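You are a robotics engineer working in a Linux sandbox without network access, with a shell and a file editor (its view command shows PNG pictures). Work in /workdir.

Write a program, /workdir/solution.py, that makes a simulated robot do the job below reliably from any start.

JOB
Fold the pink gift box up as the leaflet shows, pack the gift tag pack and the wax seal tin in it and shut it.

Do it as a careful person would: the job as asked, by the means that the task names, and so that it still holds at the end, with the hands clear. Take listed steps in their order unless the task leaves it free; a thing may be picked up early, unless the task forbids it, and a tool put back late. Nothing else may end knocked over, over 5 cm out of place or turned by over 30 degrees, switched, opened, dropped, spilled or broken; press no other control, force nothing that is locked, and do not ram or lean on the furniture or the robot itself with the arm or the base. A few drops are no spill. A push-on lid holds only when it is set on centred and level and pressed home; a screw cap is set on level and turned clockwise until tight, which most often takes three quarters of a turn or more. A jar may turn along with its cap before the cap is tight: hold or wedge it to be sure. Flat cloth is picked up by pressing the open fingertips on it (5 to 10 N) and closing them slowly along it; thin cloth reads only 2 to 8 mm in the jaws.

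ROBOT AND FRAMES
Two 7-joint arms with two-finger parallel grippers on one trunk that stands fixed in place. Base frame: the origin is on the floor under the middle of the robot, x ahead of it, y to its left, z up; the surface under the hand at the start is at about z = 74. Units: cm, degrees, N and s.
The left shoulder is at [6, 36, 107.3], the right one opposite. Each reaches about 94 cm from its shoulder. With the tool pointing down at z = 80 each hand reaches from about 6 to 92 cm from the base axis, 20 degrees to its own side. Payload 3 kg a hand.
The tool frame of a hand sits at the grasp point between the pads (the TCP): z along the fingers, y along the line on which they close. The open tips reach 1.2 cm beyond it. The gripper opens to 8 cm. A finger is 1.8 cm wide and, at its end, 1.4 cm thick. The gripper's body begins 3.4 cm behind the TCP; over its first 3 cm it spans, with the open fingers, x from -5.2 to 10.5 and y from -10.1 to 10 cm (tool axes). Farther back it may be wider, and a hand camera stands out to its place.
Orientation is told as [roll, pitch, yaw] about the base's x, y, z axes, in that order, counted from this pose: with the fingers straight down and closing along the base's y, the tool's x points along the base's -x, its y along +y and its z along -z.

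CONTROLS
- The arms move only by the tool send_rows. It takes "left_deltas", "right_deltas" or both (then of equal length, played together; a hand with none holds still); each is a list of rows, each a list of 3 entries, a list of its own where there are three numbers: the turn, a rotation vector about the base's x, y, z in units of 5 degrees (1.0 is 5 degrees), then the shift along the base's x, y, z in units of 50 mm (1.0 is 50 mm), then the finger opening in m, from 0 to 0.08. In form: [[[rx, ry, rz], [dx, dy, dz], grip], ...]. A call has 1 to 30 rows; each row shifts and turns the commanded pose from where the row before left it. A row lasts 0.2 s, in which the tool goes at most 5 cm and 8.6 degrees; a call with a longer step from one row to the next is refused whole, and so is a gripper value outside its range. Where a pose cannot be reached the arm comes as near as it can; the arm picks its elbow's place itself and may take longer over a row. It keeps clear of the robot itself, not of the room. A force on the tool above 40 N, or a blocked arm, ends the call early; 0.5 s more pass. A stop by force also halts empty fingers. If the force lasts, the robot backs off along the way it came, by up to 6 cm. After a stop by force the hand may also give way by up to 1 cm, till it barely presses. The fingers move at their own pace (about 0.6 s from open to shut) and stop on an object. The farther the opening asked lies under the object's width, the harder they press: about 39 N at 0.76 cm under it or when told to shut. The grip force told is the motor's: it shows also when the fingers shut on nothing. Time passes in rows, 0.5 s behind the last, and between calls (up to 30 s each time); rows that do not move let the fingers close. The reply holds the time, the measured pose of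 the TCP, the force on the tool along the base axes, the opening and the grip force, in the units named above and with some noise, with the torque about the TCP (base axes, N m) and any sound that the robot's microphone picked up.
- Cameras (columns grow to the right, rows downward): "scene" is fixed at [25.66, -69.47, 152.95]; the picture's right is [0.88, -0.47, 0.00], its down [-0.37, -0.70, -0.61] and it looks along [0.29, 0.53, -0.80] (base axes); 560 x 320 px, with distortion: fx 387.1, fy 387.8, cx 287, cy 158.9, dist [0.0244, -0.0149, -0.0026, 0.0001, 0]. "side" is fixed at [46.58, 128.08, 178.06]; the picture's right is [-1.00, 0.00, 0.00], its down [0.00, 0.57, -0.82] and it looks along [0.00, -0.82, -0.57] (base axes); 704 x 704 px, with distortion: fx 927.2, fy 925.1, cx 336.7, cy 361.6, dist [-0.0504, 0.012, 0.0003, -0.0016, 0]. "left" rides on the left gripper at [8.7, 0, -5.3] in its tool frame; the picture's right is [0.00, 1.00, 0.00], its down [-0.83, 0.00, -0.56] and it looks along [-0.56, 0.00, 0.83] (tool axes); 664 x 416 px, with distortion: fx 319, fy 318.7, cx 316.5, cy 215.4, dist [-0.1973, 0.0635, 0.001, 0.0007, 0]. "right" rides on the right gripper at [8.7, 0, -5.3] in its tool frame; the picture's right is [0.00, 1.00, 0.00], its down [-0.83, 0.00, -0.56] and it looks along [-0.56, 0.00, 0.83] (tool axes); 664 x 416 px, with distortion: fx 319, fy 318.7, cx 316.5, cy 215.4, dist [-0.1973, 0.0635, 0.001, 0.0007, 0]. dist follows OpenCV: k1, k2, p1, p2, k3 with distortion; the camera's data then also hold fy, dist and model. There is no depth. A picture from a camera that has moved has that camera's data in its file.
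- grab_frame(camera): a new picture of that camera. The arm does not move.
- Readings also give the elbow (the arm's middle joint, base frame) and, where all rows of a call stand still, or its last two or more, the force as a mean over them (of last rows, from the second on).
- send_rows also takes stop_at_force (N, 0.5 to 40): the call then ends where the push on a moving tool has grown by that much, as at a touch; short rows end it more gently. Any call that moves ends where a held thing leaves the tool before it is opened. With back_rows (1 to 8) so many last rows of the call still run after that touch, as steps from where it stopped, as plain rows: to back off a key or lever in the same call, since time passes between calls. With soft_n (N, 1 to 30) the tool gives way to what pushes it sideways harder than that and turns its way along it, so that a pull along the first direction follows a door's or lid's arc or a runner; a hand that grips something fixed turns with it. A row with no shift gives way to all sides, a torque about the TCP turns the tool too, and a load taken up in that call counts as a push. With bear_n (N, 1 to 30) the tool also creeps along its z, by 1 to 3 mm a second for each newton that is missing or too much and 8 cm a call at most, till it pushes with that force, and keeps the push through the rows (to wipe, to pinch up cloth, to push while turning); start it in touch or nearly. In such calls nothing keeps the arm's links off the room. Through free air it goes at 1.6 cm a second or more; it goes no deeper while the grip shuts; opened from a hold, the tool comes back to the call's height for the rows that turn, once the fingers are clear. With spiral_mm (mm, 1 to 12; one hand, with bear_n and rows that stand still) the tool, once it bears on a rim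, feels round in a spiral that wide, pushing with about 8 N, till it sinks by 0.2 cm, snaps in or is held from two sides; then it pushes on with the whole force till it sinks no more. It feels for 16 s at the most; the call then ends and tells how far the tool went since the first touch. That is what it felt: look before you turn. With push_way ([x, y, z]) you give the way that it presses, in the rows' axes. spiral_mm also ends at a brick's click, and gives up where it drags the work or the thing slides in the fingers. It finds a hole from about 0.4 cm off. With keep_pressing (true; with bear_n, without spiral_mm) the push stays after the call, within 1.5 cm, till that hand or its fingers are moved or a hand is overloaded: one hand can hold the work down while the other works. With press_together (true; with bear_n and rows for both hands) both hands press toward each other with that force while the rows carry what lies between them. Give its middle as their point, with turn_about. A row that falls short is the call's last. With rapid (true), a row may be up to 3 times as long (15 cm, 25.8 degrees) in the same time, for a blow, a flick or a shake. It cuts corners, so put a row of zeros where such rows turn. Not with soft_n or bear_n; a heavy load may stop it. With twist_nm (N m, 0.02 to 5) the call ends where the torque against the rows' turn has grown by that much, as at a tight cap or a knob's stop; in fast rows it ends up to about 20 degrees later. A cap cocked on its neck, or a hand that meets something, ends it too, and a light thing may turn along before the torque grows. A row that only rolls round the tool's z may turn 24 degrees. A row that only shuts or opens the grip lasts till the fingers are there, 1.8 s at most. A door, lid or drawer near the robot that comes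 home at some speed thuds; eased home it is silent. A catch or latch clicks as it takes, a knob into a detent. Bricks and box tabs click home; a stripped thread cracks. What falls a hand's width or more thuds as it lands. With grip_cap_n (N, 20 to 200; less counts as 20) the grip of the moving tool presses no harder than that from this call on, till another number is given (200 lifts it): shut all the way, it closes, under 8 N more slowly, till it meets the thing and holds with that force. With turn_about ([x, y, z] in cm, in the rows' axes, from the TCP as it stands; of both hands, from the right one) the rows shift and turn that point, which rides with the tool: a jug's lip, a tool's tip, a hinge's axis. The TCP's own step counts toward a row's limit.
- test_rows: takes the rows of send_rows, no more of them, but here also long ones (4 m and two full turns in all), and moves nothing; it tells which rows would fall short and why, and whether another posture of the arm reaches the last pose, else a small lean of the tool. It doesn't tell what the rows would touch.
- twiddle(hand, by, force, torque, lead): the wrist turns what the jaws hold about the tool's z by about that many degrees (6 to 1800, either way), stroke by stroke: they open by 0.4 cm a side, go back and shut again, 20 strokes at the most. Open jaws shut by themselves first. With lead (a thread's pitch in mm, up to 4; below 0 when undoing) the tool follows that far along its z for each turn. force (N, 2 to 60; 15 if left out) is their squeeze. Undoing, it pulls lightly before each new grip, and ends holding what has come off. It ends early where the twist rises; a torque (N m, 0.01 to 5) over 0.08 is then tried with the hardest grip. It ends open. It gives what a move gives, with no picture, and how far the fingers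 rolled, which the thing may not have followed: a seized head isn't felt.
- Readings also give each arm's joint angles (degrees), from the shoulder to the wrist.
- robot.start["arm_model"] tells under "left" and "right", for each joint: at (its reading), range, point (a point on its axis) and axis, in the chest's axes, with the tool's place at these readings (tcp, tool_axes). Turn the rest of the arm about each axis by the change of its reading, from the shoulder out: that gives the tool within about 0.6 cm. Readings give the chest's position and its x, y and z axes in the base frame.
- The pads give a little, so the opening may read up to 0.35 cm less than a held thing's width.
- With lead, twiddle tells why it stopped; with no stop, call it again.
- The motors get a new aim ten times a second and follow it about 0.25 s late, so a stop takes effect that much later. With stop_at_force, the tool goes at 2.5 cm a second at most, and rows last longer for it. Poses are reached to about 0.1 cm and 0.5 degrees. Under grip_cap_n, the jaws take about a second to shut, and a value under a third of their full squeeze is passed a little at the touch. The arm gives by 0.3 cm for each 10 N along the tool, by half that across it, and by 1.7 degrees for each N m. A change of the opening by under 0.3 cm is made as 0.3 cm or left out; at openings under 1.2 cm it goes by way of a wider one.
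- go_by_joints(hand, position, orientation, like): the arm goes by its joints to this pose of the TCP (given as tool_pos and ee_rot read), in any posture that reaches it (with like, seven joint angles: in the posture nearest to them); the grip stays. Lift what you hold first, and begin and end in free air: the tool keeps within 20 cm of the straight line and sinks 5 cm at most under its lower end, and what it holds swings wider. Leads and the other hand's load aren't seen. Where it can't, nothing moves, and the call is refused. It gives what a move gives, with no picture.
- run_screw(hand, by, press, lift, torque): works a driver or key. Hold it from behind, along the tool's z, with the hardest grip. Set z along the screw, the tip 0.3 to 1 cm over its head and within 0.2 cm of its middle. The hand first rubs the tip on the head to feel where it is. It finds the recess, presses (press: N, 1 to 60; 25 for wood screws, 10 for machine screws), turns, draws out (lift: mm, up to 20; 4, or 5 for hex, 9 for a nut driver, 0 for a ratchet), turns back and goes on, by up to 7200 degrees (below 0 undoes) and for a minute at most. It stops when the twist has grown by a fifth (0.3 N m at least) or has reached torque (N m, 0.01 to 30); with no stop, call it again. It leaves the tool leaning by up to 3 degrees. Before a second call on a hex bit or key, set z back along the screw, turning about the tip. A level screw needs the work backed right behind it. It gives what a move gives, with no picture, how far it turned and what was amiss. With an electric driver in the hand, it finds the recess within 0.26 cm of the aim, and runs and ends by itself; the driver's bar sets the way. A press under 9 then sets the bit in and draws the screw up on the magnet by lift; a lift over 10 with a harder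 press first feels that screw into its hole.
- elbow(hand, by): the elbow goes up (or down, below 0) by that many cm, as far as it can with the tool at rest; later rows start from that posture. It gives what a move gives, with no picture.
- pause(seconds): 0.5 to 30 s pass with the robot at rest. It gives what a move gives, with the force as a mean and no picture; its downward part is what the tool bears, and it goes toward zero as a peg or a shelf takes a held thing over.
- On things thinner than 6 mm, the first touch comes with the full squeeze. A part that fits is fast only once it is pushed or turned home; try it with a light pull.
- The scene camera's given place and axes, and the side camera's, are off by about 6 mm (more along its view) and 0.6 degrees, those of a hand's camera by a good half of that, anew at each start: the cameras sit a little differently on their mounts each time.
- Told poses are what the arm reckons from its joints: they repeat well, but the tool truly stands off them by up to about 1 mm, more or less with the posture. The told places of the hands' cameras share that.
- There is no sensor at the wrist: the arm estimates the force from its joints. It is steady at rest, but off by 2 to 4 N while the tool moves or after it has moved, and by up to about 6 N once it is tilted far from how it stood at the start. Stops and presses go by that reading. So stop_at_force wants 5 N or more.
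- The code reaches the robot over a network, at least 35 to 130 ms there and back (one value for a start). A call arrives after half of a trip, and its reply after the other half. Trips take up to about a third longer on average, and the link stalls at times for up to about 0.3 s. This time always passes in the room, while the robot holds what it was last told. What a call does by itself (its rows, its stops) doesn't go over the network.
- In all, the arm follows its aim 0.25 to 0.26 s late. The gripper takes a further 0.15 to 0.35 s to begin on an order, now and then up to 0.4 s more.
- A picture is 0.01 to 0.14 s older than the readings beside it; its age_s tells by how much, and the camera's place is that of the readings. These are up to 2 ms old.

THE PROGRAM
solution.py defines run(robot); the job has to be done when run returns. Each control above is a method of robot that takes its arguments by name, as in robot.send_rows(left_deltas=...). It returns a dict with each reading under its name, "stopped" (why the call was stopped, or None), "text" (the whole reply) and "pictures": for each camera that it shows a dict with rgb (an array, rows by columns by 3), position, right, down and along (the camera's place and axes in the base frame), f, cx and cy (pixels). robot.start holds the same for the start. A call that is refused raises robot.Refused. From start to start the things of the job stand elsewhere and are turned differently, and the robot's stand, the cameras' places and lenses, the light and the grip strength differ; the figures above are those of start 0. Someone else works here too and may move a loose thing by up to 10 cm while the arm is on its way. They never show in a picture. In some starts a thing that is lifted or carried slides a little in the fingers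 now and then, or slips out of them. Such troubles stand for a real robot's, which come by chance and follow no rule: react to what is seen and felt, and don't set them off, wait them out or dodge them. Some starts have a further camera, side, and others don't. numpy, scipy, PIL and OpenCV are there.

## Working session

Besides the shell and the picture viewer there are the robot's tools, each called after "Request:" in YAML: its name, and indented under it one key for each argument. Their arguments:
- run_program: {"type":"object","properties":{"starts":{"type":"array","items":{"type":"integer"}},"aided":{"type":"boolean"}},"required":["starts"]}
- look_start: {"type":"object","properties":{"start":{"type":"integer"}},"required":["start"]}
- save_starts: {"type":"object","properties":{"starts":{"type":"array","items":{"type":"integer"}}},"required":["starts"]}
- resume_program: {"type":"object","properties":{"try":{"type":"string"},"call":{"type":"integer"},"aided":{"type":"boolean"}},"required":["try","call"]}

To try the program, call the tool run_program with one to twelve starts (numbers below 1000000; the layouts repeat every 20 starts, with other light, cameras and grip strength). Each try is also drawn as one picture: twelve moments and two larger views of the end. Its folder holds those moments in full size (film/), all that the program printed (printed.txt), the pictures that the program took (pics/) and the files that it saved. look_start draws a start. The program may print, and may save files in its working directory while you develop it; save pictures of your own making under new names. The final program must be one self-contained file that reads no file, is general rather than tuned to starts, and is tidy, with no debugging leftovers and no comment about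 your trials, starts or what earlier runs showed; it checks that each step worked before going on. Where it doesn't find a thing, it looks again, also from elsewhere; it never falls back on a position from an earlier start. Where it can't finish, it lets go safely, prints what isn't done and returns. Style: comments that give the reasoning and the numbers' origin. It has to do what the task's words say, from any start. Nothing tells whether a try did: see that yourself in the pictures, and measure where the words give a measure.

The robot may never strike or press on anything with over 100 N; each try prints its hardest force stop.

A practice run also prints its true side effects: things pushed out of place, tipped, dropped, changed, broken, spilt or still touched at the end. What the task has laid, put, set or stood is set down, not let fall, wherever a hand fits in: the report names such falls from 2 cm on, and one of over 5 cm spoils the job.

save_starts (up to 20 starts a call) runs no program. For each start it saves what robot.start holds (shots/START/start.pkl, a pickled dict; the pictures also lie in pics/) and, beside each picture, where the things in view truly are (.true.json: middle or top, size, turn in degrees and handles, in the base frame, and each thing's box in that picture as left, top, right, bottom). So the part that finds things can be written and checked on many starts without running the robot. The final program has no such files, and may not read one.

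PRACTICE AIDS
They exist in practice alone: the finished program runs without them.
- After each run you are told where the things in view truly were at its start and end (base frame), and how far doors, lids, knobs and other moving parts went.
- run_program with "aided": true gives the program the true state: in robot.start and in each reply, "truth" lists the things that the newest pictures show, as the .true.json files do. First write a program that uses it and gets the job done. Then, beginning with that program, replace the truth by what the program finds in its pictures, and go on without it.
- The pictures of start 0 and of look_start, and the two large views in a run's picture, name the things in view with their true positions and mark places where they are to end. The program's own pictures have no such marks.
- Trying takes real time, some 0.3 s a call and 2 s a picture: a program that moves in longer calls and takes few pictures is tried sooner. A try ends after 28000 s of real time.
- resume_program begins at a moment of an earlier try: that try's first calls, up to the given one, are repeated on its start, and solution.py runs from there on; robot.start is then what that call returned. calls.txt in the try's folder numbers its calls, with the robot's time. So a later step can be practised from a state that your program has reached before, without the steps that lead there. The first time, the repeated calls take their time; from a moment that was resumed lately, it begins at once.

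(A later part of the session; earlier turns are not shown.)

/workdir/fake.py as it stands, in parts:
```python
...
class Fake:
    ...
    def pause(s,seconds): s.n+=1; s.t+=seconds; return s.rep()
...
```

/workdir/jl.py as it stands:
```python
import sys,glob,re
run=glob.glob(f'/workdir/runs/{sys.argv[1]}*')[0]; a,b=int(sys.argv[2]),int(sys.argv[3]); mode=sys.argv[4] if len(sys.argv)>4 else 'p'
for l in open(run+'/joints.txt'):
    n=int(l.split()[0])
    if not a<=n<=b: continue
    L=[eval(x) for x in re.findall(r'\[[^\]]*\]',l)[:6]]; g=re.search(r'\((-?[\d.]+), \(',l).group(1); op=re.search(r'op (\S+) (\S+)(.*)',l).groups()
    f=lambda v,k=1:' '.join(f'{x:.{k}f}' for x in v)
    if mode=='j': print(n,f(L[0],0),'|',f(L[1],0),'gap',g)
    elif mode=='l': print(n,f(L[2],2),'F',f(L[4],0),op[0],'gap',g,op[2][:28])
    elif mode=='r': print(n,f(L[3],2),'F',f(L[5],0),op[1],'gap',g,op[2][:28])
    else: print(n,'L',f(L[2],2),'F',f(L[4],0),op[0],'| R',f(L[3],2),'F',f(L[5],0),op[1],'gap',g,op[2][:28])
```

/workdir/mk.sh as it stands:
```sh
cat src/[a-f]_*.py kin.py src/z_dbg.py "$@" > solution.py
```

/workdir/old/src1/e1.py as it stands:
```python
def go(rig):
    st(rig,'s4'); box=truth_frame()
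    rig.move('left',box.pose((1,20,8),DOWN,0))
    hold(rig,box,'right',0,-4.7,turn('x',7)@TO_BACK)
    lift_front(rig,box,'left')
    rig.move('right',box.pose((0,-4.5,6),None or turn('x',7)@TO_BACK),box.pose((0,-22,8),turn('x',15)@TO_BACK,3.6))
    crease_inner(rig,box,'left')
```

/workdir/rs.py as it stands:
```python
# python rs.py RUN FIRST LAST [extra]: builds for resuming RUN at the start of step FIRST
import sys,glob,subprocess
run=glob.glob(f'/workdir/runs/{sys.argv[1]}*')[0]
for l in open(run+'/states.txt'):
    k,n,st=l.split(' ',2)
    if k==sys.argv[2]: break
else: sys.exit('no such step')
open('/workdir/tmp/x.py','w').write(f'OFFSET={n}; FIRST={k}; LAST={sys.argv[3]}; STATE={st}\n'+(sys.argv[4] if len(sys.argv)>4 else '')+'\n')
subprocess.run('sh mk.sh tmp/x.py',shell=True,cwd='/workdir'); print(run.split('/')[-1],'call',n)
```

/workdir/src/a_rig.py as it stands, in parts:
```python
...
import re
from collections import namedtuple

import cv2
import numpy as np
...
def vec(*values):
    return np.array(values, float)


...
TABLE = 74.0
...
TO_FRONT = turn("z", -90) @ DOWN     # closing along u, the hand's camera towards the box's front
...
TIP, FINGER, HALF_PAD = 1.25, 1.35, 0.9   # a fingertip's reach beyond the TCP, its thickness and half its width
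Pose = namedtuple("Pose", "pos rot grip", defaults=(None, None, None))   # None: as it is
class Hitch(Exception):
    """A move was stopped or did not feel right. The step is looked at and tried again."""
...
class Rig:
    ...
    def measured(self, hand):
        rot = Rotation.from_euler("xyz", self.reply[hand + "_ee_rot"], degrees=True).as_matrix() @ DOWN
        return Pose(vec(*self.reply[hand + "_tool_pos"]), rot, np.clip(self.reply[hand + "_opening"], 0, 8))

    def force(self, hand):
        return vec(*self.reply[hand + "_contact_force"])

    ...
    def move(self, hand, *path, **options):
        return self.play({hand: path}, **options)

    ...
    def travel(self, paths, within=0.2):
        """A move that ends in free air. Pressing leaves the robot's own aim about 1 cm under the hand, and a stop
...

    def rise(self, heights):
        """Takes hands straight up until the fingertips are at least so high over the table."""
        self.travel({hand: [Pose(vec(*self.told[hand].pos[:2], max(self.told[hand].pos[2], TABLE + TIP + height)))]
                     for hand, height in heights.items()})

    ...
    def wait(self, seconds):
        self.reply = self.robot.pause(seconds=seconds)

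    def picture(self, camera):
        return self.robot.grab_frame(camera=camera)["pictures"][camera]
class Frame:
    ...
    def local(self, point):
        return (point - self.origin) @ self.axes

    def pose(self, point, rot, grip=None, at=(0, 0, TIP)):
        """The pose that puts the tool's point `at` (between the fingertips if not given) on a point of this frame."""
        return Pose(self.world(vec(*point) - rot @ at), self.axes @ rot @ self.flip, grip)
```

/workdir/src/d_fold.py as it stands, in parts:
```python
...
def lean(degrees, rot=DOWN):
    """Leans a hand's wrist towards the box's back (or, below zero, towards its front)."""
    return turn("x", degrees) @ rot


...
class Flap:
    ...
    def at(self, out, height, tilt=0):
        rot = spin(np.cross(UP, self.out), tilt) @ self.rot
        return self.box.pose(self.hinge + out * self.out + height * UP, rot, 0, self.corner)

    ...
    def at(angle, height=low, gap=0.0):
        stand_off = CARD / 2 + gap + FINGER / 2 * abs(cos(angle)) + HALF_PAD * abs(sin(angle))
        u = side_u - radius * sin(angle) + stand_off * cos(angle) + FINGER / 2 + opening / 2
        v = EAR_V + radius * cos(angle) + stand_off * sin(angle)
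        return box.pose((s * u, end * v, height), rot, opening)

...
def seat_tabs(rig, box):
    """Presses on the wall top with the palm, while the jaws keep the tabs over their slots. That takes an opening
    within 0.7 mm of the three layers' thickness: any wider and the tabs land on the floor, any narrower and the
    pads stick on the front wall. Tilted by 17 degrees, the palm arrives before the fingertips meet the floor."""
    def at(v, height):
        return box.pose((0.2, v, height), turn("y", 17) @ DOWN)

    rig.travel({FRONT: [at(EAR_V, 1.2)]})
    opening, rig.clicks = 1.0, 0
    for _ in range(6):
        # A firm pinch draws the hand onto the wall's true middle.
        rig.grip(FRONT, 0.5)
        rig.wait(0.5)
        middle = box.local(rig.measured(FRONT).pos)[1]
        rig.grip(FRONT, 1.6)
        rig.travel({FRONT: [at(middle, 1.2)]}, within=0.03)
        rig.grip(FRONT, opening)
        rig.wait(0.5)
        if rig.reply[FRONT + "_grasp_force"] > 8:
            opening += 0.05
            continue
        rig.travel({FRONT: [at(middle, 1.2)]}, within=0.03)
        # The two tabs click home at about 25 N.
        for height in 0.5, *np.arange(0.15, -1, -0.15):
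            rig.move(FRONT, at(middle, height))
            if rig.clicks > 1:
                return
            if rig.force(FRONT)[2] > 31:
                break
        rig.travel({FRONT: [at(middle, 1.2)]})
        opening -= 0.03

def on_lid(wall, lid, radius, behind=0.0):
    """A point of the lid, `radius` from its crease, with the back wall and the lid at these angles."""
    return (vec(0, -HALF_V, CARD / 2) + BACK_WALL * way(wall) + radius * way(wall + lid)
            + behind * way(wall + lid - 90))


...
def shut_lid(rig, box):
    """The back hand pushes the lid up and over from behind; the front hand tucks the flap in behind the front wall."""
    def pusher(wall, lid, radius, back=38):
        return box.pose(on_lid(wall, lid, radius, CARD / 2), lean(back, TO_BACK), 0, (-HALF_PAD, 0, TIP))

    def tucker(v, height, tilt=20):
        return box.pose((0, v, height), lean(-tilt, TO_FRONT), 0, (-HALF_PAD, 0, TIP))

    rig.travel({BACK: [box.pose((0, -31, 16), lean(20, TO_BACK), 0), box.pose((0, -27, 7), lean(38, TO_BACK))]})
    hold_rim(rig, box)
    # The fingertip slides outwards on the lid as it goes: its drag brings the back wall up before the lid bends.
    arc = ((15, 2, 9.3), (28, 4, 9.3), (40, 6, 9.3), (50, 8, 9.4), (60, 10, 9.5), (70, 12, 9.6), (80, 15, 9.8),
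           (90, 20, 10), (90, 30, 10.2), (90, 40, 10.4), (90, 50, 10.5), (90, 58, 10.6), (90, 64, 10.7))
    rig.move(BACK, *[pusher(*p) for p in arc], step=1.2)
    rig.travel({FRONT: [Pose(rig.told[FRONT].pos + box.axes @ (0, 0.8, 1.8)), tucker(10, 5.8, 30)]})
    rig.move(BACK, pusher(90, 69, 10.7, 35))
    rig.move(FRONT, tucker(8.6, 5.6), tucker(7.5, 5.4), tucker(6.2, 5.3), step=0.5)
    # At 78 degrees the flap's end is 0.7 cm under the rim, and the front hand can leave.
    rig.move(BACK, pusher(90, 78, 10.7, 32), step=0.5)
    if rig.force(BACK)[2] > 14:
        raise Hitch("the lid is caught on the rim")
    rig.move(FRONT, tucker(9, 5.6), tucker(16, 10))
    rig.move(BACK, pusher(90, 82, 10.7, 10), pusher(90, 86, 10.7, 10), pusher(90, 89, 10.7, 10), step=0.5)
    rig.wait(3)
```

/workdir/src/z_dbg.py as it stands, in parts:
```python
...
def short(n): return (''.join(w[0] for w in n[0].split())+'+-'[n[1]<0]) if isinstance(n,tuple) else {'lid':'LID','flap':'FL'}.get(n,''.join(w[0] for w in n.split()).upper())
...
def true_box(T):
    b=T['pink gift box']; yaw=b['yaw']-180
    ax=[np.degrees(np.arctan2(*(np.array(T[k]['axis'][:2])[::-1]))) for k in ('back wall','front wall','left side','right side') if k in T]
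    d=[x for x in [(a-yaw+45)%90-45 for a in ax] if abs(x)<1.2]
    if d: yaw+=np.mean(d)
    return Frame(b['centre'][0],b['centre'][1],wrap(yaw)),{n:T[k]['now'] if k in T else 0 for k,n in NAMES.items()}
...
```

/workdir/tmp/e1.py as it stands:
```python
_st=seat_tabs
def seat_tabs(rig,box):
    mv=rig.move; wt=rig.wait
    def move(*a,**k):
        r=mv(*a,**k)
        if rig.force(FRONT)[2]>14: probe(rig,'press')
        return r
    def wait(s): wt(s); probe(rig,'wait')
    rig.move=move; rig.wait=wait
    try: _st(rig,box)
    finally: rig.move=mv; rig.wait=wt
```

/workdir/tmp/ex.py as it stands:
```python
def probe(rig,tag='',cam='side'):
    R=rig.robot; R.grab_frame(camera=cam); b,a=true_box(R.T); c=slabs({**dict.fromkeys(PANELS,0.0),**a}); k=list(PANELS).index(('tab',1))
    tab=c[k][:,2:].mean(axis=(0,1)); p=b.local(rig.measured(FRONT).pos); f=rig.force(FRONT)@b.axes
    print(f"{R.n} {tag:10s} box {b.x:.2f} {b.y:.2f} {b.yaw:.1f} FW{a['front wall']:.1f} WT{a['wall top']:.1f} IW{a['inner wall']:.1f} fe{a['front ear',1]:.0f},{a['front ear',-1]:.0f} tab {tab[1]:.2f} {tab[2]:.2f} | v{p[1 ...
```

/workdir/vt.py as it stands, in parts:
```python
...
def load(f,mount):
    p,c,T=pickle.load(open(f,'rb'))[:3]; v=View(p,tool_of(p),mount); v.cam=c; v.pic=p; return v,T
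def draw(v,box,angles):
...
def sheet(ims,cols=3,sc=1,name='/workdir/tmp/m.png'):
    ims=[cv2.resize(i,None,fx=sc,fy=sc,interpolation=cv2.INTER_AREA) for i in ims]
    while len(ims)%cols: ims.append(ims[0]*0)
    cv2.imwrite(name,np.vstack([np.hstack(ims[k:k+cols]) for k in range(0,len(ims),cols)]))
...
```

Request:
resume_program:
  try: "063_start6"
  call: 147
  aided: true

```text
start 6: the program ran to its end; ended at 327 s after 64 calls; force stops 0; side effects: none; picture: runs/068_start6/film.png
truly, at the start (base frame, cm): pink gift box middle [51.6, -13.3, 74.1], turned 155.0 degrees; gift tag pack middle [41.9, 16.3, 74.8], turned -102.0 degrees; pink gift box inside top [51.5, -13.4, 74.3], turned 155.0 degrees; wax seal tin middle [59.3, 20.2, 74.8], turned -105.0 degrees; pink gift box left side middle [60.9, -17.6, 74.1], turned to 0.0 degrees (shut 90.0, open 0.0); pink gift box left back ear middle [56.8, -26.4, 74.1], turned to 0.0 degrees (shut 90.0, open 0.0); pink gift box back wall middle [47.5, -22.2, 74.1], turned to -0.0 degrees (shut 90.0, open 0.0); pink gift box left front ear middle [65.1, -8.5, 74.1], turned to -0.0 degrees (shut 90.0, open 0.0); pink gift box front wall middle [55.7, -4.3, 74.1], turned to -0.0 degrees (shut 90.0, open 0.0); pink gift box wall top middle [56.7, -2.1, 74.1], turned to -0.0 degrees (shut 90.0, open 0.0); pink gift box right side middle [42.2, -8.9, 74.1], turned to 0.0 degrees (shut 90.0, open 0.0); pink gift box inner wall middle [57.8, 0.1, 74.1], turned to 0.0 degrees (shut 90.0, open 0.0); pink gift box right back ear middle [38.1, -17.8, 74.1], turned to 0.0 degrees (shut 90.0, open 0.0); pink gift box right front ear middle [46.4, 0.2, 74.1], turned to -0.0 degrees (shut 90.0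, open 0.0); pink gift box left lid wing middle [51.9, -34.8, 74.1], turned to 0.0 degrees (shut 90.0, open 0.0); pink gift box lid middle [43.6, -30.6, 74.1], turned to 0.0 degrees (shut 90.0, open 0.0)
truly, at the end (base frame, cm): pink gift box middle [45.6, 2.9, 74.1], turned -180.0 degrees; gift tag pack middle [42.0, 40.8, 74.8], turned -90.0 degrees; pink gift box inside top [45.6, 2.7, 74.3], turned -180.0 degrees; wax seal tin middle [53.9, 39.1, 74.8], turned -105.0 degrees; pink gift box wall top middle [45.5, 10.3, 78.5], turned to 79.1 degrees (shut 90.0, open 0.0); pink gift box inner wall middle [45.5, 9.9, 76.5], turned to 99.8 degrees (shut 90.0, open 0.0); pink gift box front wall middle [45.5, 10.6, 76.3], turned to 89.4 degrees (shut 90.0, open 0.0); pink gift box left front ear middle [51.0, 10.3, 76.4], turned to 89.5 degrees (shut 90.0, open 0.0); pink gift box right front ear middle [40.1, 10.2, 76.4], turned to 89.5 degrees (shut 90.0, open 0.0); pink gift box lid flap middle [45.8, -25.1, 74.2], turned to 0.0 degrees (shut 90.0, open 0.0); pink gift box left side middle [53.8, 3.0, 76.3], turned to 88.6 degrees (shut 90.0, open 0.0); pink gift box right side middle [37.4, 2.8, 76.3], turned to 88.6 degrees (shut 90.0, open 0.0); pink gift box lid middle [45.7, -16.2, 74.2], turned to -0.4 degrees (shut 90.0, open 0.0); pink gift box right lid wing middle [36.4, -16.6, 74.2], turned to 0.0 degrees (shut 90.0, open 0.0); pink gift box left lid wing middle [55.1, -16.4, 74.2], turned to 0.0 degrees (shut 90.0, open 0.0); pink gift box left back ear middle [54.6, -6.7, 76.3], turned to -17.1 degrees (shut 90.0, open 0.0)
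truly, parts that move: pink gift box left side turns from 90 (shut) to 0 (open) degrees: 0 at the start, 0 to 150.1 on the way, 88.6 at the end; pink gift box left back ear turns from 90 (shut) to 0 (open) degrees: 0 at the start, -41.4 to 0.2 on the way, -17.1 at the end; pink gift box back wall turns from 90 (shut) to 0 (open) degrees: -0 at the start, -0.7 to 0.4 on the way, 0.4 at the end; pink gift box left front ear turns from 90 (shut) to 0 (open) degrees: -0 at the start, -41.4 to 155.7 on the way, 89.5 at the end; pink gift box front wall turns from 90 (shut) to 0 (open) degrees: -0 at the start, -0 to 91.6 on the way, 89.4 at the end; pink gift box wall top turns from 90 (shut) to 0 (open) degrees: -0 at the start, -0 to 80.7 on the way, 79.1 at the end; pink gift box right side turns from 90 (shut) to 0 (open) degrees: 0 at the start, 0 to 151.6 on the way, 88.6 at the end; pink gift box inner wall turns from 90 (shut) to 0 (open) degrees: 0 at the start, 0 to 124 on the way, 99.8 at the end
[149|266] 45.7 2.8 -0.3 q0.93 err -0.02 0.07 0.3 
== 7 lock_front
164 wait       box 45.60 2.90 0.6 FW90.6 WT58.1 IW121.0 fe90,90 tab 7.07 0.36 | v7.39 h2.42 F 4 1 op 0.88 g20
172 wait       box 45.60 3.00 0.6 FW90.6 WT54.3 IW121.1 fe90,90 tab 6.80 0.41 | v7.24 h2.41 F -0 1 op 1.1 g5
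177 press      box 45.60 3.00 0.6 FW90.5 WT58.7 IW118.6 fe90,90 tab 6.93 0.36 | v7.27 h1.96 F 1 17 op 1.06 g4
179 press      box 45.60 3.00 0.6 FW90.3 WT61.2 IW116.2 fe90,90 tab 6.92 0.34 | v7.29 h1.91 F 2 21 op 1.08 g4
181 press      box 45.60 3.00 0.6 FW89.9 WT66.3 IW111.3 fe90,90 tab 6.91 0.30 | v7.29 h1.86 F 2 23 op 1.1 g4
183 press      box 45.60 3.00 0.6 FW89.7 WT69.8 IW107.7 fe90,90 tab 6.89 0.27 | v7.27 h1.83 F 2 27 op 1.1 g5
185 press      box 45.60 3.00 0.6 FW89.7 WT69.9 IW107.6 fe90,90 tab 6.89 0.26 | v7.27 h1.82 F 3 33 op 1.1 g5
190 wait       box 45.60 2.90 0.6 FW90.5 WT61.9 IW117.6 fe90,90 tab 7.08 0.33 | v7.41 h2.31 F 2 -1 op 0.88 g22
196 wait       box 45.60 2.90 0.6 FW90.6 WT58.3 IW119.6 fe90,90 tab 6.97 0.36 | v7.41 h2.37 F -3 1 op 1.06 g1
201 press      box 45.60 3.00 0.6 FW90.1 WT65.8 IW112.7 fe90,90 tab 6.99 0.30 | v7.30 h1.87 F 0 17 op 1.01 g2
203 press      box 45.60 3.00 0.6 FW89.8 WT69.9 IW108.7 fe90,90 tab 6.98 0.26 | v7.29 h1.82 F 1 20 op 1.03 g3
205 press      box 45.60 3.00 0.6 FW89.6 WT74.9 IW103.9 fe90,90 tab 6.98 0.21 | v7.30 h1.77 F 2 23 op 1.06 g4
   206 heard: click, click
207 press      box 45.60 3.00 0.6 FW89.4 WT80.7 IW98.2 fe90,90 tab 6.97 0.15 | v7.28 h1.71 F 3 26 op 1.08 g5
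[211|326] 45.6 3.0 0.4 q0.96 err 0.03 0.07 -0.2 FW=89/89 WT=79/79 IW=100/100
DONE -0.07193114565715578 -0.052000411708701844
```

```bash
cd /workdir && python jl.py 068 158 210 l | cut -c1-70
```

```text
158 46.83 9.61 77.41 F -4 -3 13 2.4 gap 0.4  
159 46.86 9.94 77.29 F -4 -3 8 1.63 gap 0.3  
160 46.33 10.07 76.44 F -0 -1 2 2.53 gap -0.1  stopped in row 3 (left 
161 46.31 10.07 76.43 F 1 -2 2 1.43 gap -0.2  
162 46.33 10.30 76.42 F 1 4 1 0.88 gap -0.0  
163 46.33 10.30 76.42 F 1 4 1 0.88 gap -0.0  
165 46.24 10.07 76.44 F 2 0 1 1.61 gap -0.2  
166 46.27 10.21 76.39 F 1 -2 0 1.63 gap 0.0  
167 46.25 10.26 76.37 F -1 -2 1 1.63 gap 0.1  
168 46.21 10.25 76.33 F 1 -2 -0 1.23 gap -0.1  stopped in row 1 (left 
169 46.19 10.31 76.32 F 1 -1 -0 0.9 gap -0.0  stopped in row 1 (left h
170 46.21 10.29 76.36 F -2 1 0 0.95 gap -0.0  
171 46.33 10.25 76.41 F 2 0 1 1.1 gap -0.0  
173 46.32 10.25 76.40 F 2 0 1 1.1 gap -0.0  
174 46.31 10.28 76.40 F 3 -3 1 1.08 gap 0.0  
175 46.29 10.29 76.00 F -2 -3 8 1.06 gap -0.0  
176 46.31 10.28 75.96 F -1 1 17 1.06 gap -0.1  
178 46.34 10.30 75.91 F -2 2 21 1.08 gap 0.0  
180 46.35 10.30 75.86 F -3 2 23 1.1 gap -0.1  
182 46.34 10.28 75.83 F -4 2 27 1.1 gap -0.1  
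184 46.36 10.28 75.82 F -6 3 33 1.1 gap -0.1  
186 46.25 10.32 76.23 F 1 -2 0 1.03 gap 0.0  stopped in row 1 (left ha
187 46.25 10.30 76.26 F -0 1 0 1.06 gap 0.0  
188 46.30 10.33 76.31 F 1 2 -1 0.88 gap 0.1  
189 46.31 10.32 76.31 F 1 2 -1 0.88 gap 0.0  
191 46.25 10.26 76.44 F 0 -1 -0 1.63 gap 0.0  
192 46.25 10.28 76.44 F 0 -1 -0 1.63 gap 0.0  
193 46.30 10.31 76.37 F -0 -1 2 1.63 gap 0.1  
194 46.32 10.32 76.37 F -1 -3 1 1.06 gap 0.1  
195 46.32 10.32 76.37 F -1 -3 1 1.06 gap 0.1  
197 46.33 10.32 76.37 F -1 -3 1 1.06 gap 0.1  
198 46.32 10.28 76.40 F 1 -3 0 0.99 gap 0.0  
199 46.36 10.31 75.96 F 1 -1 9 1.01 gap -0.0  
200 46.39 10.31 75.87 F -1 0 17 1.01 gap -0.1  
202 46.41 10.30 75.82 F -3 1 20 1.03 gap -0.1  
204 46.39 10.31 75.77 F -4 2 23 1.06 gap -0.2  
206 46.42 10.29 75.71 F -4 3 26 1.08 gap -0.2  
208 46.41 10.33 75.75 F -0 1 0 3.01 gap -0.0  
209 45.82 11.74 93.25 F 1 -0 0 7.96 gap 32.1  
210 45.83 11.77 93.23 F 2 1 1 7.96 gap 31.8  
```

```bash
cd /workdir && python - <<'EOF'
p='src/d_fold.py'; s=open(p).read()
s=s.replace("opening, rig.clicks = 1.0, 0","opening, rig.clicks = 0.95, 0")
s=s.replace('''        # A firm pinch draws the hand onto the wall's true middle.
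''','''        # A firm pinch draws the hand onto the wall's true middle; a little beyond it, the inner pad does the work.
''').replace("middle = box.local(rig.measured(FRONT).pos)[1]\n","middle = box.local(rig.measured(FRONT).pos)[1] + 0.08\n")
open(p,'w').write(s)
EOF
python rs.py 063_start6 7 7 "$(cat tmp/ex.py tmp/e1.py; echo 'RELOOK=True')"
```

```text
063_start6 call 147
```

Request:
resume_program:
  try: "063_start6"
  call: 147
  aided: true

```text
start 6: the program ran to its end; ended at 309 s after 43 calls; force stops 0; side effects: none; picture: runs/069_start6/film.png
truly, at the start (base frame, cm): pink gift box middle [51.6, -13.3, 74.1], turned 155.0 degrees; gift tag pack middle [41.9, 16.3, 74.8], turned -102.0 degrees; pink gift box inside top [51.5, -13.4, 74.3], turned 155.0 degrees; wax seal tin middle [59.3, 20.2, 74.8], turned -105.0 degrees; pink gift box left side middle [60.9, -17.6, 74.1], turned to 0.0 degrees (shut 90.0, open 0.0); pink gift box left back ear middle [56.8, -26.4, 74.1], turned to 0.0 degrees (shut 90.0, open 0.0); pink gift box back wall middle [47.5, -22.2, 74.1], turned to -0.0 degrees (shut 90.0, open 0.0); pink gift box left front ear middle [65.1, -8.5, 74.1], turned to -0.0 degrees (shut 90.0, open 0.0); pink gift box front wall middle [55.7, -4.3, 74.1], turned to -0.0 degrees (shut 90.0, open 0.0); pink gift box wall top middle [56.7, -2.1, 74.1], turned to -0.0 degrees (shut 90.0, open 0.0); pink gift box right side middle [42.2, -8.9, 74.1], turned to 0.0 degrees (shut 90.0, open 0.0); pink gift box inner wall middle [57.8, 0.1, 74.1], turned to 0.0 degrees (shut 90.0, open 0.0); pink gift box right back ear middle [38.1, -17.8, 74.1], turned to 0.0 degrees (shut 90.0, open 0.0); pink gift box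 right front ear middle [46.4, 0.2, 74.1], turned to -0.0 degrees (shut 90.0, open 0.0); pink gift box left lid wing middle [51.9, -34.8, 74.1], turned to 0.0 degrees (shut 90.0, open 0.0); pink gift box lid middle [43.6, -30.6, 74.1], turned to 0.0 degrees (shut 90.0, open 0.0)
truly, at the end (base frame, cm): pink gift box middle [45.6, 2.8, 74.1], turned -180.0 degrees; gift tag pack middle [42.0, 40.8, 74.8], turned -90.0 degrees; pink gift box inside top [45.6, 2.7, 74.3], turned -180.0 degrees; wax seal tin middle [53.9, 39.1, 74.8], turned -105.0 degrees; pink gift box wall top middle [45.5, 10.2, 78.5], turned to 79.1 degrees (shut 90.0, open 0.0); pink gift box inner wall middle [45.5, 9.8, 76.5], turned to 99.8 degrees (shut 90.0, open 0.0); pink gift box front wall middle [45.5, 10.5, 76.3], turned to 89.4 degrees (shut 90.0, open 0.0); pink gift box left front ear middle [51.0, 10.2, 76.4], turned to 89.5 degrees (shut 90.0, open 0.0); pink gift box right front ear middle [40.1, 10.1, 76.4], turned to 89.5 degrees (shut 90.0, open 0.0); pink gift box lid flap middle [45.8, -25.1, 74.1], turned to 0.0 degrees (shut 90.0, open 0.0); pink gift box left side middle [53.8, 2.9, 76.3], turned to 88.6 degrees (shut 90.0, open 0.0); pink gift box right side middle [37.4, 2.8, 76.3], turned to 88.6 degrees (shut 90.0, open 0.0); pink gift box lid middle [45.7, -16.3, 74.2], turned to -0.1 degrees (shut 90.0, open 0.0); pink gift box right lid wing middle [36.4, -16.6, 74.2], turned to 0.0 degrees (shut 90.0, open 0.0); pink gift box left lid wing middle [55.1, -16.5, 74.2], turned to 0.0 degrees (shut 90.0, open 0.0); pink gift box left back ear middle [54.6, -6.8, 76.3], turned to -17.1 degrees (shut 90.0, open 0.0)
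truly, parts that move: pink gift box left side turns from 90 (shut) to 0 (open) degrees: 0 at the start, 0 to 88.6 on the way, 88.6 at the end; pink gift box left back ear turns from 90 (shut) to 0 (open) degrees: 0 at the start, -17.1 to 0 on the way, -17.1 at the end; pink gift box back wall turns from 90 (shut) to 0 (open) degrees: -0 at the start, -0.1 to 0.4 on the way, 0.4 at the end; pink gift box left front ear turns from 90 (shut) to 0 (open) degrees: -0 at the start, -0 to 90.8 on the way, 89.5 at the end; pink gift box front wall turns from 90 (shut) to 0 (open) degrees: -0 at the start, -0 to 90.7 on the way, 89.4 at the end; pink gift box wall top turns from 90 (shut) to 0 (open) degrees: -0 at the start, -0 to 80.9 on the way, 79.1 at the end; pink gift box right side turns from 90 (shut) to 0 (open) degrees: 0 at the start, 0 to 88.6 on the way, 88.6 at the end; pink gift box inner wall turns from 90 (shut) to 0 (open) degrees: 0 at the start, 0 to 124.7 on the way, 99.8 at the end
[149|266] 45.7 2.7 -0.4 q0.94 err -0.02 0.04 0.2 
== 7 lock_front
164 wait       box 45.60 2.90 0.0 FW90.7 WT57.7 IW121.4 fe90,90 tab 7.07 0.36 | v7.37 h2.41 F 5 3 op 0.88 g23
170 wait       box 45.60 3.00 0.6 FW90.6 WT57.4 IW120.6 fe90,90 tab 6.99 0.37 | v7.33 h2.32 F -5 1 op 0.99 g5
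176 press      box 45.60 3.00 0.6 FW90.6 WT59.3 IW119.1 fe90,90 tab 7.01 0.35 | v7.32 h1.95 F 6 17 op 0.99 g4
178 press      box 45.60 3.00 0.6 FW90.5 WT60.2 IW118.3 fe90,90 tab 7.01 0.34 | v7.32 h1.93 F 4 20 op 0.97 g5
180 press      box 45.60 3.00 0.6 FW90.3 WT63.5 IW115.2 fe90,90 tab 7.01 0.32 | v7.32 h1.88 F 5 23 op 0.99 g5
182 press      box 45.60 3.00 0.6 FW90.0 WT69.8 IW108.9 fe90,90 tab 6.99 0.26 | v7.32 h1.83 F 8 26 op 1.01 g6
184 press      box 45.60 3.00 0.6 FW89.5 WT78.7 IW100.2 fe90,90 tab 6.98 0.17 | v7.31 h1.72 F 7 28 op 1.06 g7
   185 heard: click, click
186 press      box 45.60 3.00 0.6 FW89.4 WT80.9 IW98.1 fe90,90 tab 6.98 0.15 | v7.30 h1.69 F 8 33 op 1.06 g8
[190|309] 45.6 2.9 0.4 q0.96 err 0.00 0.10 -0.2 FW=89/89 WT=79/79 IW=100/100
DONE -0.042780515446111514 -0.03113480322050186
```

```bash
cd /workdir && python - <<'EOF'
p='src/d_fold.py'; s=open(p).read()
a=s.index("        # The two tabs click home at about 25 N."); b=s.index("def on_lid(")
s=s[:a]+'''        # The two tabs click home at 25 to 30 N, most of which goes into bending the wall top.
        with suppress(Hitch):
            for height in 0.5, *np.arange(0.15, -1, -0.12):
                if rig.clicks < 2 and rig.force(FRONT)[2] < 32:
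                    rig.move(FRONT, at(middle, height))
        rig.wait(1)
        if rig.clicks > 1:
            return
        rig.travel({FRONT: [at(middle, 1.2)]})
        opening -= 0.03


'''+s[b:]
s=s.replace("[1] + 0.08\n","[1] + 0.12\n")
open(p,'w').write(s)
p='src/a_rig.py'; s=open(p).read()
s=s.replace("from collections import namedtuple\n","from collections import namedtuple\nfrom contextlib import suppress\n")
s=s.replace('''        self.reply = self.robot.pause(seconds=seconds)
''','''        self.reply = self.robot.pause(seconds=seconds)
        self.clicks += self.reply["text"].count("click")
''')
open(p,'w').write(s)
EOF
python jl.py 063_start6 347 400 p | cut -c1-140; tail -25 runs/063_start6/printed.txt | cut -c1-200
```

```text
348 L 46.90 27.34 93.33 F -1 1 1 7.99 | R 47.68 -9.35 82.02 F -1 -2 0 0.0 gap 30.4  
349 L 46.90 26.69 83.18 F -0 1 3 3.78 | R 47.62 -9.32 82.01 F -0 -1 1 0.0 gap 32.6  
350 L 46.96 26.64 79.73 F 0 2 3 0.0 | R 47.63 -9.35 82.01 F -1 -2 0 0.0 gap 32.6  
351 L 46.94 26.64 79.45 F -3 3 17 0.0 | R 47.60 -9.35 82.02 F -1 -2 0 0.0 gap 32.7  
352 L 47.06 26.89 79.40 F -1 7 17 0.0 | R 47.17 15.03 87.34 F 0 -4 0 0.0 gap 8.9  
353 L 47.06 26.89 79.40 F -1 6 18 0.0 | R 47.06 18.82 83.74 F -0 -2 1 0.0 gap 5.5  
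354 L 47.07 26.88 79.50 F -1 1 3 0.0 | R 47.10 18.75 83.72 F -0 -2 1 0.0 gap 5.5  stopped in row 1 (left hand
355 L 47.06 26.95 87.13 F -1 2 0 0.0 | R 47.09 18.77 83.89 F -1 -3 4 0.0 gap 5.4  
356 L 47.06 26.90 87.18 F -1 2 1 0.0 | R 47.01 18.75 87.11 F 0 -2 1 0.0 gap 4.7  
357 L 46.88 27.38 93.26 F 0 1 -0 8.01 | R 47.66 -16.64 91.10 F 0 0 0 0.0 gap 32.1  
359 L 46.88 27.38 93.25 F 1 1 0 8.01 | R 47.24 -6.50 81.81 F 0 -2 0 0.0 gap 27.7  
360 L 46.99 29.60 83.09 F -1 1 2 4.07 | R 47.26 -6.50 81.78 F 1 -1 -0 0.0 gap 32.7  
361 L 47.00 29.65 79.61 F -0 2 2 0.07 | R 47.24 -6.51 81.79 F 0 -0 0 0.0 gap 32.9  
362 L 47.01 29.70 79.30 F -1 3 19 0.07 | R 47.22 -6.52 81.81 F 0 -0 0 0.0 gap 33.1  
363 L 47.02 29.72 79.27 F -1 3 18 0.07 | R 47.02 17.87 87.12 F -0 -1 0 0.0 gap 8.9  
364 L 47.02 29.73 79.26 F -1 4 17 0.07 | R 47.01 21.50 83.54 F 1 -6 3 0.0 gap 5.6  
365 L 47.00 32.66 79.98 F -1 1 0 0.07 | R 46.99 21.62 83.47 F 1 -2 2 0.0 gap 7.0  
366 L 47.04 32.58 80.38 F -1 1 1 0.07 | R 47.00 21.60 83.49 F 2 -2 1 0.0 gap 6.8  
367 L 47.04 32.55 80.37 F -1 1 1 0.07 | R 46.99 22.00 82.73 F 1 -2 0 0.0 gap 5.8  
368 L 47.05 28.72 80.12 F 0 2 2 0.07 | R 46.98 21.98 82.71 F 0 -2 -0 0.0 gap 1.4  
369 L 47.02 28.71 80.08 F -0 1 0 0.07 | R 46.98 22.49 81.27 F -0 -3 4 0.0 gap -0.1  
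370 L 46.96 38.46 84.84 F 0 2 0 0.07 | R 46.97 22.52 81.15 F -0 -2 1 0.0 gap 9.9  
371 L 46.95 38.45 84.83 F 0 -0 1 0.07 | R 47.04 23.12 80.14 F -0 -3 10 0.0 gap 7.2  
372 L 46.95 38.45 84.83 F 0 -0 1 0.07 | R 47.04 23.13 80.13 F -1 -3 10 0.0 gap 7.2  
373 L 46.97 38.46 84.81 F 0 -0 2 0.07 | R 46.94 23.14 87.02 F -0 -1 -1 0.0 gap 6.6  
374 L 46.96 38.46 84.82 F 0 -0 2 0.07 | R 47.15 23.20 87.21 F 0 -1 -0 0.0 gap 6.6  
375 L 46.96 38.47 84.82 F 0 -0 2 0.07 | R 47.16 23.20 87.22 F -0 -1 -1 0.0 gap 6.6  
376 L 47.06 30.25 93.22 F 0 0 -1 7.99 | R 47.40 -13.72 91.25 F 1 -1 -0 0.0 gap 32.0  
378 L 47.05 30.22 93.21 F 0 1 2 7.99 | R 47.39 -8.13 82.02 F -0 -1 0 0.0 gap 32.0  
379 L 47.10 28.07 83.11 F -2 1 2 3.78 | R 47.40 -8.10 82.01 F -0 -2 1 0.0 gap 32.9  
380 L 47.08 28.02 79.70 F -0 2 2 0.0 | R 47.40 -8.12 82.01 F -1 -2 2 0.0 gap 32.8  
381 L 47.09 28.03 79.40 F -4 3 18 0.0 | R 47.38 -8.12 82.02 F -1 -2 2 0.0 gap 32.9  
382 L 47.13 28.09 79.37 F -3 3 18 0.0 | R 47.13 16.17 87.39 F -0 -3 2 0.0 gap 8.9  
383 L 47.14 28.11 79.35 F -2 3 18 0.0 | R 47.07 19.96 83.71 F -1 -3 2 0.0 gap 5.5  
384 L 47.09 31.09 79.88 F -2 1 1 0.0 | R 47.12 20.01 83.65 F -1 -1 1 0.0 gap 7.2  
385 L 47.03 31.02 80.42 F -1 0 -0 0.0 | R 47.13 19.99 83.66 F -1 -2 1 0.0 gap 6.9  
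386 L 47.03 31.00 80.42 F -1 0 -0 0.0 | R 47.08 20.39 82.89 F -0 -1 1 0.0 gap 5.9  
387 L 47.03 27.15 80.15 F -0 2 3 0.0 | R 47.08 20.37 82.94 F 0 -2 2 0.0 gap 1.4  
388 L 47.03 27.17 80.12 F -0 1 2 0.0 | R 47.07 20.90 81.42 F 1 -2 3 0.0 gap 0.1  
389 L 46.96 37.01 84.89 F -1 0 0 0.0 | R 47.10 20.99 81.38 F 0 -0 0 0.0 gap 10.0  
390 L 46.96 36.91 84.91 F 0 1 3 0.0 | R 47.14 21.48 80.10 F 0 -3 7 0.0 gap 7.3  
391 L 46.95 36.91 84.91 F 0 1 3 0.0 | R 47.14 21.49 80.10 F 1 -3 7 0.0 gap 7.3  
392 L 46.97 36.91 84.90 F 1 1 2 0.0 | R 47.07 21.40 87.19 F 1 -2 1 0.0 gap 6.7  
393 L 46.96 36.92 84.90 F 1 1 2 0.0 | R 47.15 21.68 87.23 F 0 -2 1 0.0 gap 6.5  
394 L 46.97 36.92 84.90 F 1 1 2 0.0 | R 47.15 21.67 87.29 F -0 -2 1 0.0 gap 6.5  
395 L 47.08 28.64 93.35 F -1 2 -0 7.96 | R 47.41 -15.26 91.26 F 1 0 1 0.0 gap 31.9  
396 L 47.15 28.65 93.20 F 0 1 1 7.96 | R 47.44 -15.26 91.26 F 0 0 0 0.0 gap 31.9  
398 L 47.12 28.67 93.22 F -0 1 2 7.96 | R 47.54 -9.37 81.98 F -0 -2 1 0.0 gap 31.6  
399 L 47.18 26.61 83.17 F -2 2 2 4.97 | R 47.53 -9.39 81.99 F 1 -2 -0 0.0 gap 32.7  
400 L 47.14 26.59 79.71 F -0 2 3 0.0 | R 47.53 -9.41 81.99 F 1 -2 0 0.0 gap 32.6  
[258|435] 47.0 18.9 0.4 q1.00 err 0.02 0.10 -0.2 
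== 10 lid_flaps
[299|518] 47.0 18.9 0.6 q0.97 err -0.03 0.10 0.0 w+=91/92 w-=92/92 FL=73/68
== 11 back_wall
   306 right handcan: row 12 (row 12: the arm is stretched; short by 0.6 cm and 1.0 degrees)
[313|549] 47.1 18.4 1.0 q0.99 err 0.01 0.08 -0.1 BW=38/0 LID=-2/2
== 12 pack_both
   316 pack 41.7 40.9 0 s0.84 err -0.3 0.1
packing the gift tag pack: a finger met something on its way down to the gift tag pack
[322|563] 47.1 18.4 1.1 q0.99 err 0.03 0.08 -0.0 
   322 pack 37.5 33.1 0 s0.77 err -0.1 0.1
   325 pack 37.4 33.1 0 s0.85 err -0.2 0.1
[334|588] 47.1 18.4 1.0 q1.00 err -0.01 0.06 -0.1 
   334 pack 47.1 15.1 0 s0.85 err -0.2 -0.1
   337 tin 53.9 39.2 0 s0.91 err -0.0 0.1
[347|606] 47.1 18.4 1.1 q0.99 err 0.02 0.06 -0.1 
   347 tin 47.1 21.2 0 s0.92 err -0.1 -0.2
== 13 shut
shutting the lid: stopped in row 1 (left hand): the force on the tool passed its limit at 40 N (the readings are from after the stop)
[358|627] 47.1 21.3 0.4 q1.00 err 0.02 0.06 -0.3 BW=39/36 LID=42/31
[377|665] 47.2 19.7 0.4 q0.98 err 0.06 0.06 -0.3 BW=2/36 LID=92/50
[397|705] 47.3 18.3 0.5 q0.96 err 0.07 0.05 -0.3 BW=7/36 LID=91/53
shutting the lid: stopped in row 3 (right hand): the force on the tool passed its limit at 49 N (the readings are from after the stop)
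[407|726] 47.3 18.9 0.1 q0.94 err 0.02 0.11 -0.7 BW=27/36 LID=87/55
GAVE UP shutting the lid
```

```bash
cd /workdir && grep -h "force on the tool passed" runs/06[0-3]*/joints.txt runs/05[0-9]*/joints.txt | sed -E 's/^([0-9]+) .* P /\1 P /' | cut -c1-220 | head -40
```

```text
52 P [41.21, -6.91, 75.61] [32.3, -24.46, 75.23] F [-1.7, -0.9, 2.1] [0.9, 1.0, 2.3] op 6.97 0.87 stopped in row 3 (right hand): the force on the tool passed its limit at 40 N (the readings are from after the stop); the 
185 P [42.88, 9.91, 76.42] [38.57, -2.53, 75.64] F [-2.4, -1.9, 2.1] [1.6, -0.7, 2.9] op 0.87 3.55 stopped in row 1 (left hand): the force on the tool passed its limit at 42 N (the readings are from after the stop); the 
237 P [42.78, 11.6, 76.39] [38.82, -1.04, 75.62] F [-1.3, -1.2, 2.0] [1.2, -1.6, 4.2] op 0.87 3.55 stopped in row 1 (left hand): the force on the tool passed its limit at 44 N (the readings are from after the stop); the 
290 P [42.42, 13.03, 76.4] [37.91, 0.72, 75.62] F [-2.0, -0.7, -1.2] [-0.1, 1.2, 3.3] op 0.87 3.55 stopped in row 1 (left hand): the force on the tool passed its limit at 44 N (the readings are from after the stop); the 
319 P [42.24, 13.84, 76.38] [38.0, 1.34, 75.62] F [-3.6, 1.0, 4.0] [0.3, -0.5, 3.5] op 0.87 3.55 stopped in row 1 (left hand): the force on the tool passed its limit at 45 N (the readings are from after the stop); the co
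354 P [47.07, 26.88, 79.5] [47.1, 18.75, 83.72] F [-0.9, 1.4, 2.6] [-0.2, -2.1, 0.6] op 0.0 0.0 stopped in row 1 (left hand): the force on the tool passed its limit at 40 N (the readings are from after the stop); the com
403 P [47.35, 27.08, 79.34] [47.37, 15.58, 88.24] F [-0.4, 3.6, 7.5] [0.5, -5.9, 5.4] op 0.0 0.86 stopped in row 3 (right hand): the force on the tool passed its limit at 49 N (the readings are from after the stop); the 
131 P [43.32, 19.43, 78.7] [42.26, -1.94, 75.6] F [1.8, 0.0, -0.4] [0.6, 1.4, 1.4] op 0.0 6.97 stopped in row 2 (left hand): the force on the tool passed its limit at 40 N (the readings are from after the stop); the comm
188 P [43.36, 11.07, 79.97] [36.97, -0.46, 75.62] F [0.6, 1.2, 4.5] [2.7, -4.7, 5.7] op 3.63 3.56 stopped in row 2 (left hand): the force on the tool passed its limit at 43 N (the readings are from after the stop); the c
200 P [43.0, 10.32, 79.71] [36.94, -1.03, 75.64] F [-0.1, -0.7, -0.3] [1.4, -1.4, 1.7] op 3.67 3.59 stopped in row 2 (left hand): the force on the tool passed its limit at 51 N (the readings are from after the stop); the
212 P [42.77, 13.19, 79.83] [37.12, -0.44, 75.63] F [1.5, -2.0, 3.2] [1.2, -0.9, 2.1] op 0.97 3.55 stopped in row 1 (left hand): the force on the tool passed its limit at 42 N (the readings are from after the stop); the 
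223 P [43.14, 11.06, 84.08] [36.93, -0.55, 75.64] F [1.6, -1.5, -0.3] [-0.7, -1.3, 1.2] op 0.0 3.56 stopped in row 6 (right hand): the force on the tool passed its limit at 40 N (the readings are from after the stop) (ha
225 P [43.11, 11.13, 87.3] [36.99, -0.49, 79.47] F [1.4, 0.3, -1.7] [2.2, -0.7, -1.1] op 0.18 3.56 stopped in row 3 (left hand): the force on the tool passed its limit at 40 N (the readings are from after the stop); the 
233 P [43.09, 11.13, 84.33] [36.97, -0.48, 75.63] F [-0.6, -0.7, 0.1] [2.6, -3.2, 2.1] op 0.0 3.56 stopped in row 6 (left hand): the force on the tool passed its limit at 40 N (the readings are from after the stop) (hand
235 P [43.15, 11.28, 87.32] [36.9, -0.43, 80.7] F [0.0, -2.2, -1.5] [1.2, 1.3, -1.7] op 0.0 3.56 stopped in row 3 (right hand): the force on the tool passed its limit at 40 N (the readings are from after the stop); the c
194 P [43.1, 11.24, 79.67] [37.15, -0.46, 75.64] F [2.0, -1.7, 1.4] [0.4, -4.3, 7.8] op 3.72 3.58 stopped in row 2 (left hand): the force on the tool passed its limit at 48 N (the readings are from after the stop); the c
211 P [43.16, 10.71, 79.63] [36.78, -0.91, 75.6] F [3.0, -0.1, 0.6] [1.4, -1.4, 6.2] op 3.74 3.54 stopped in row 2 (left hand): the force on the tool passed its limit at 48 N (the readings are from after the stop); the c
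227 P [43.06, 10.26, 79.51] [36.92, -1.21, 75.62] F [-0.5, -0.9, -1.6] [3.3, -1.4, 0.5] op 3.97 3.54 stopped in row 2 (left hand): the force on the tool passed its limit at 45 N (the readings are from after the stop); th
229 P [42.56, 11.27, 75.87] [37.1, -0.49, 75.63] F [1.4, -1.0, 2.8] [0.9, -0.6, 2.6] op 0.97 3.55 stopped in row 2 (left hand): the force on the tool passed its limit at 42 N (the readings are from after the stop); the c
232 P [42.35, 11.23, 87.24] [36.87, -0.43, 85.04] F [-1.0, -3.2, 2.4] [0.8, -0.5, -2.3] op 3.46 3.56 stopped in row 3 (left hand): the force on the tool passed its limit at 40 N (the readings are from after the stop); th
291 P [43.02, 3.05, 75.62] [51.97, -10.04, 83.31] F [1.1, -3.3, -1.4] [0.3, -1.4, 1.7] op 3.01 0.0 stopped in row 3 (left hand): the force on the tool passed its limit at 40 N (the readings are from after the stop); the 
320 P [43.09, 3.01, 75.66] [30.38, -6.69, 75.24] F [1.3, -3.0, 0.4] [0.5, -1.4, 2.0] op 3.0 0.0 stopped in row 3 (right hand): the force on the tool passed its limit at 40 N (the readings are from after the stop); the co
321 P [43.11, 3.03, 75.63] [30.39, -6.67, 75.24] F [1.1, -1.2, 0.5] [1.5, 0.1, -0.9] op 3.0 0.0 stopped in row 1 (right hand): the force on the tool passed its limit at 40 N (the readings are from after the stop); the co
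325 P [42.34, 29.81, 79.62] [46.09, -6.52, 78.22] F [1.8, -1.2, 1.7] [3.1, -3.2, -2.1] op 0.49 3.48 stopped in row 1 (left hand): the force on the tool passed its limit at 40 N (the readings are from after the stop); the
```

```bash
cd /workdir && cat > tmp/t6.py <<'EOF'
exec(open('/workdir/vt.py').read())
run='/workdir/runs/'+sys.argv[1]+'/'
st=eval(open(run+'states.txt').read().strip().split('\n')[-1].split(' ',2)[2])
ims=[]
for f in sys.argv[2:]:
    v,T=load(run+f'v{f}.pkl',np.array(st['mounts']['left'])); b,a=true_box(T)
    print(f,' '.join(f'{short(n)}={x:.0f}' for n,x in a.items()))
    ims.append(draw(v,None,None))
sheet(ims,2,0.85)
EOF
python tmp/t6.py 063_start6 347 358 377 397
```

```text
347 s+=90 s-=89 fe+=90 fe-=90 be+=89 be-=92 w+=92 w-=92 FL=68 FW=90 WT=78 IW=100 BW=36 LID=2
358 s+=90 s-=89 fe+=90 fe-=90 be+=89 be-=92 w+=92 w-=92 FL=-6 FW=90 WT=78 IW=101 BW=36 LID=31
377 s+=90 s-=89 fe+=90 fe-=90 be+=89 be-=92 w+=92 w-=92 FL=-4 FW=90 WT=78 IW=101 BW=36 LID=50
397 s+=90 s-=91 fe+=90 fe-=90 be+=89 be-=89 w+=90 w-=92 FL=-5 FW=90 WT=78 IW=101 BW=36 LID=53
```

View /workdir/tmp/m.png

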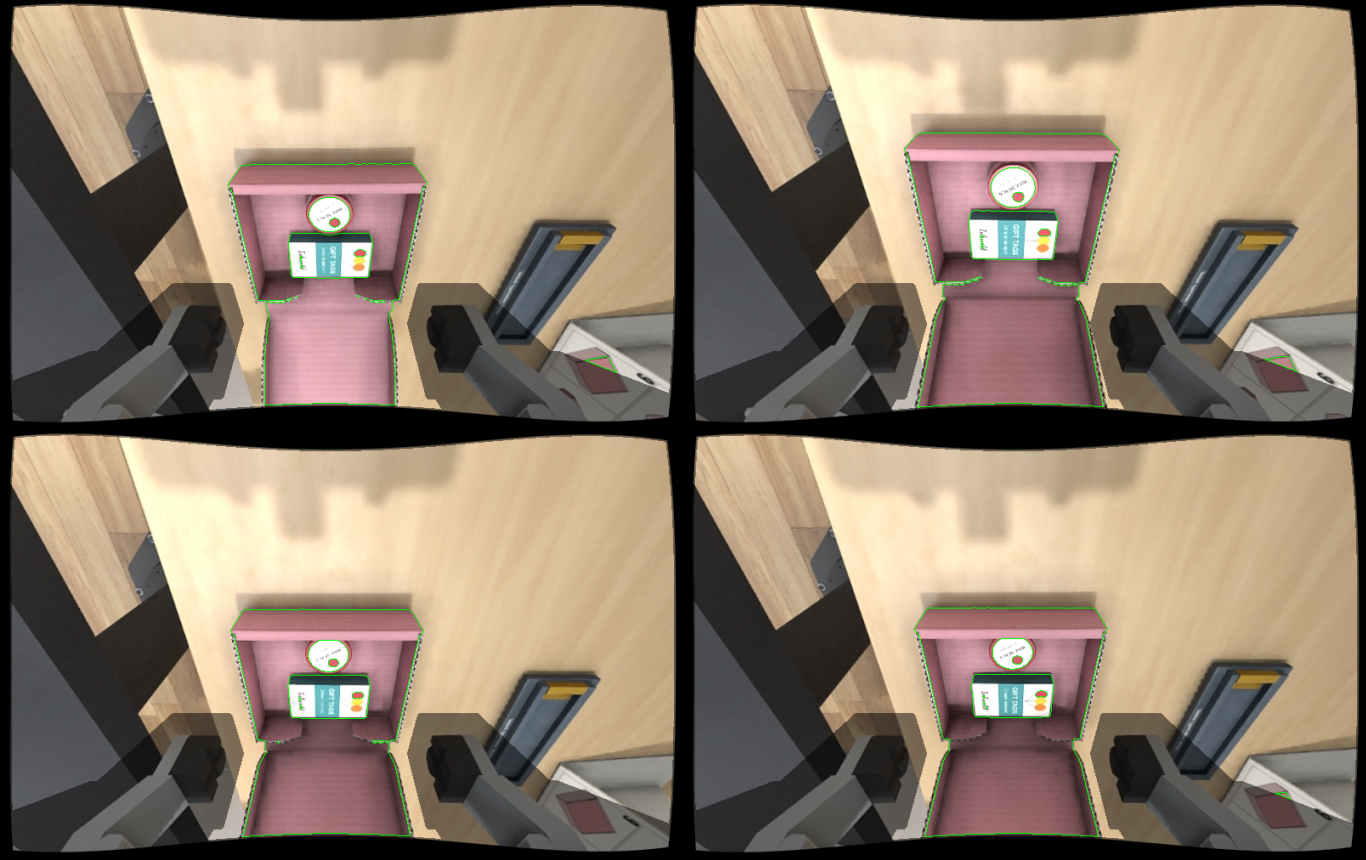

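```bash
cd /workdir && python - <<'EOF'
p='src/a_rig.py'; s=open(p).read()
s=s.replace('''    def rise(self, heights):''','''    def leave(self, paths):
        """A move away from the card. The force limit can trip as a press ends, and the move then starts anew."""
        for _ in range(2):
            with suppress(Hitch):
                return self.travel(paths)
        self.travel(paths)

    def rise(self, heights):''')
s=s.replace('''        self.travel({hand: [Pose(vec(*self.told[hand].pos[:2], max(self.told[hand].pos[2], TABLE + TIP + height)))]
                     for hand, height in heights.items()})''','''        self.leave({hand: [Pose(np.maximum(self.told[hand].pos, (-np.inf, -np.inf, TABLE + TIP + height)))]
                    for hand, height in heights.items()})''')
open(p,'w').write(s)
p='src/d_fold.py'; s=open(p).read()
a=s.index("    rig.move(BACK, *[pusher(*p) for p in arc], step=1.2)")
s=s[:a]+'''    try:
        rig.move(BACK, *[pusher(*p) for p in arc], step=1.2)
        rig.leave({FRONT: [box.pose((0, 8.8, 5.6), lean(-40, TO_FRONT)), tucker(10, 5.8, 30)]})
        rig.move(BACK, pusher(90, 69, 10.7, 35))
        rig.move(FRONT, tucker(8.6, 5.6), tucker(7.5, 5.4), tucker(6.2, 5.3), step=0.5)
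        # At 78 degrees the flap's end is 0.7 cm under the rim, and the front hand can leave.
        rig.move(BACK, pusher(90, 78, 10.7, 32), step=0.5)
        if rig.force(BACK)[2] > 14:
            raise Hitch("the lid is caught on the rim")
    finally:
        # Straight up, the front hand would catch the flap and bend it back.
        rig.leave({FRONT: [tucker(9, 5.6), tucker(13, 6), tucker(16, 10)]})
    rig.move(BACK, pusher(90, 82, 10.7, 10), pusher(90, 86, 10.7, 10), pusher(90, 89, 10.7, 10), step=0.5)
    rig.wait(3)
'''
open(p,'w').write(s)
EOF
cat > tmp/e1.py <<'EOF'
TRACE=(352,364)
EOF
python rs.py 063_start6 13 13 "$(cat tmp/e1.py; echo 'RELOOK=True')"
```

```text
063_start6 call 347
```

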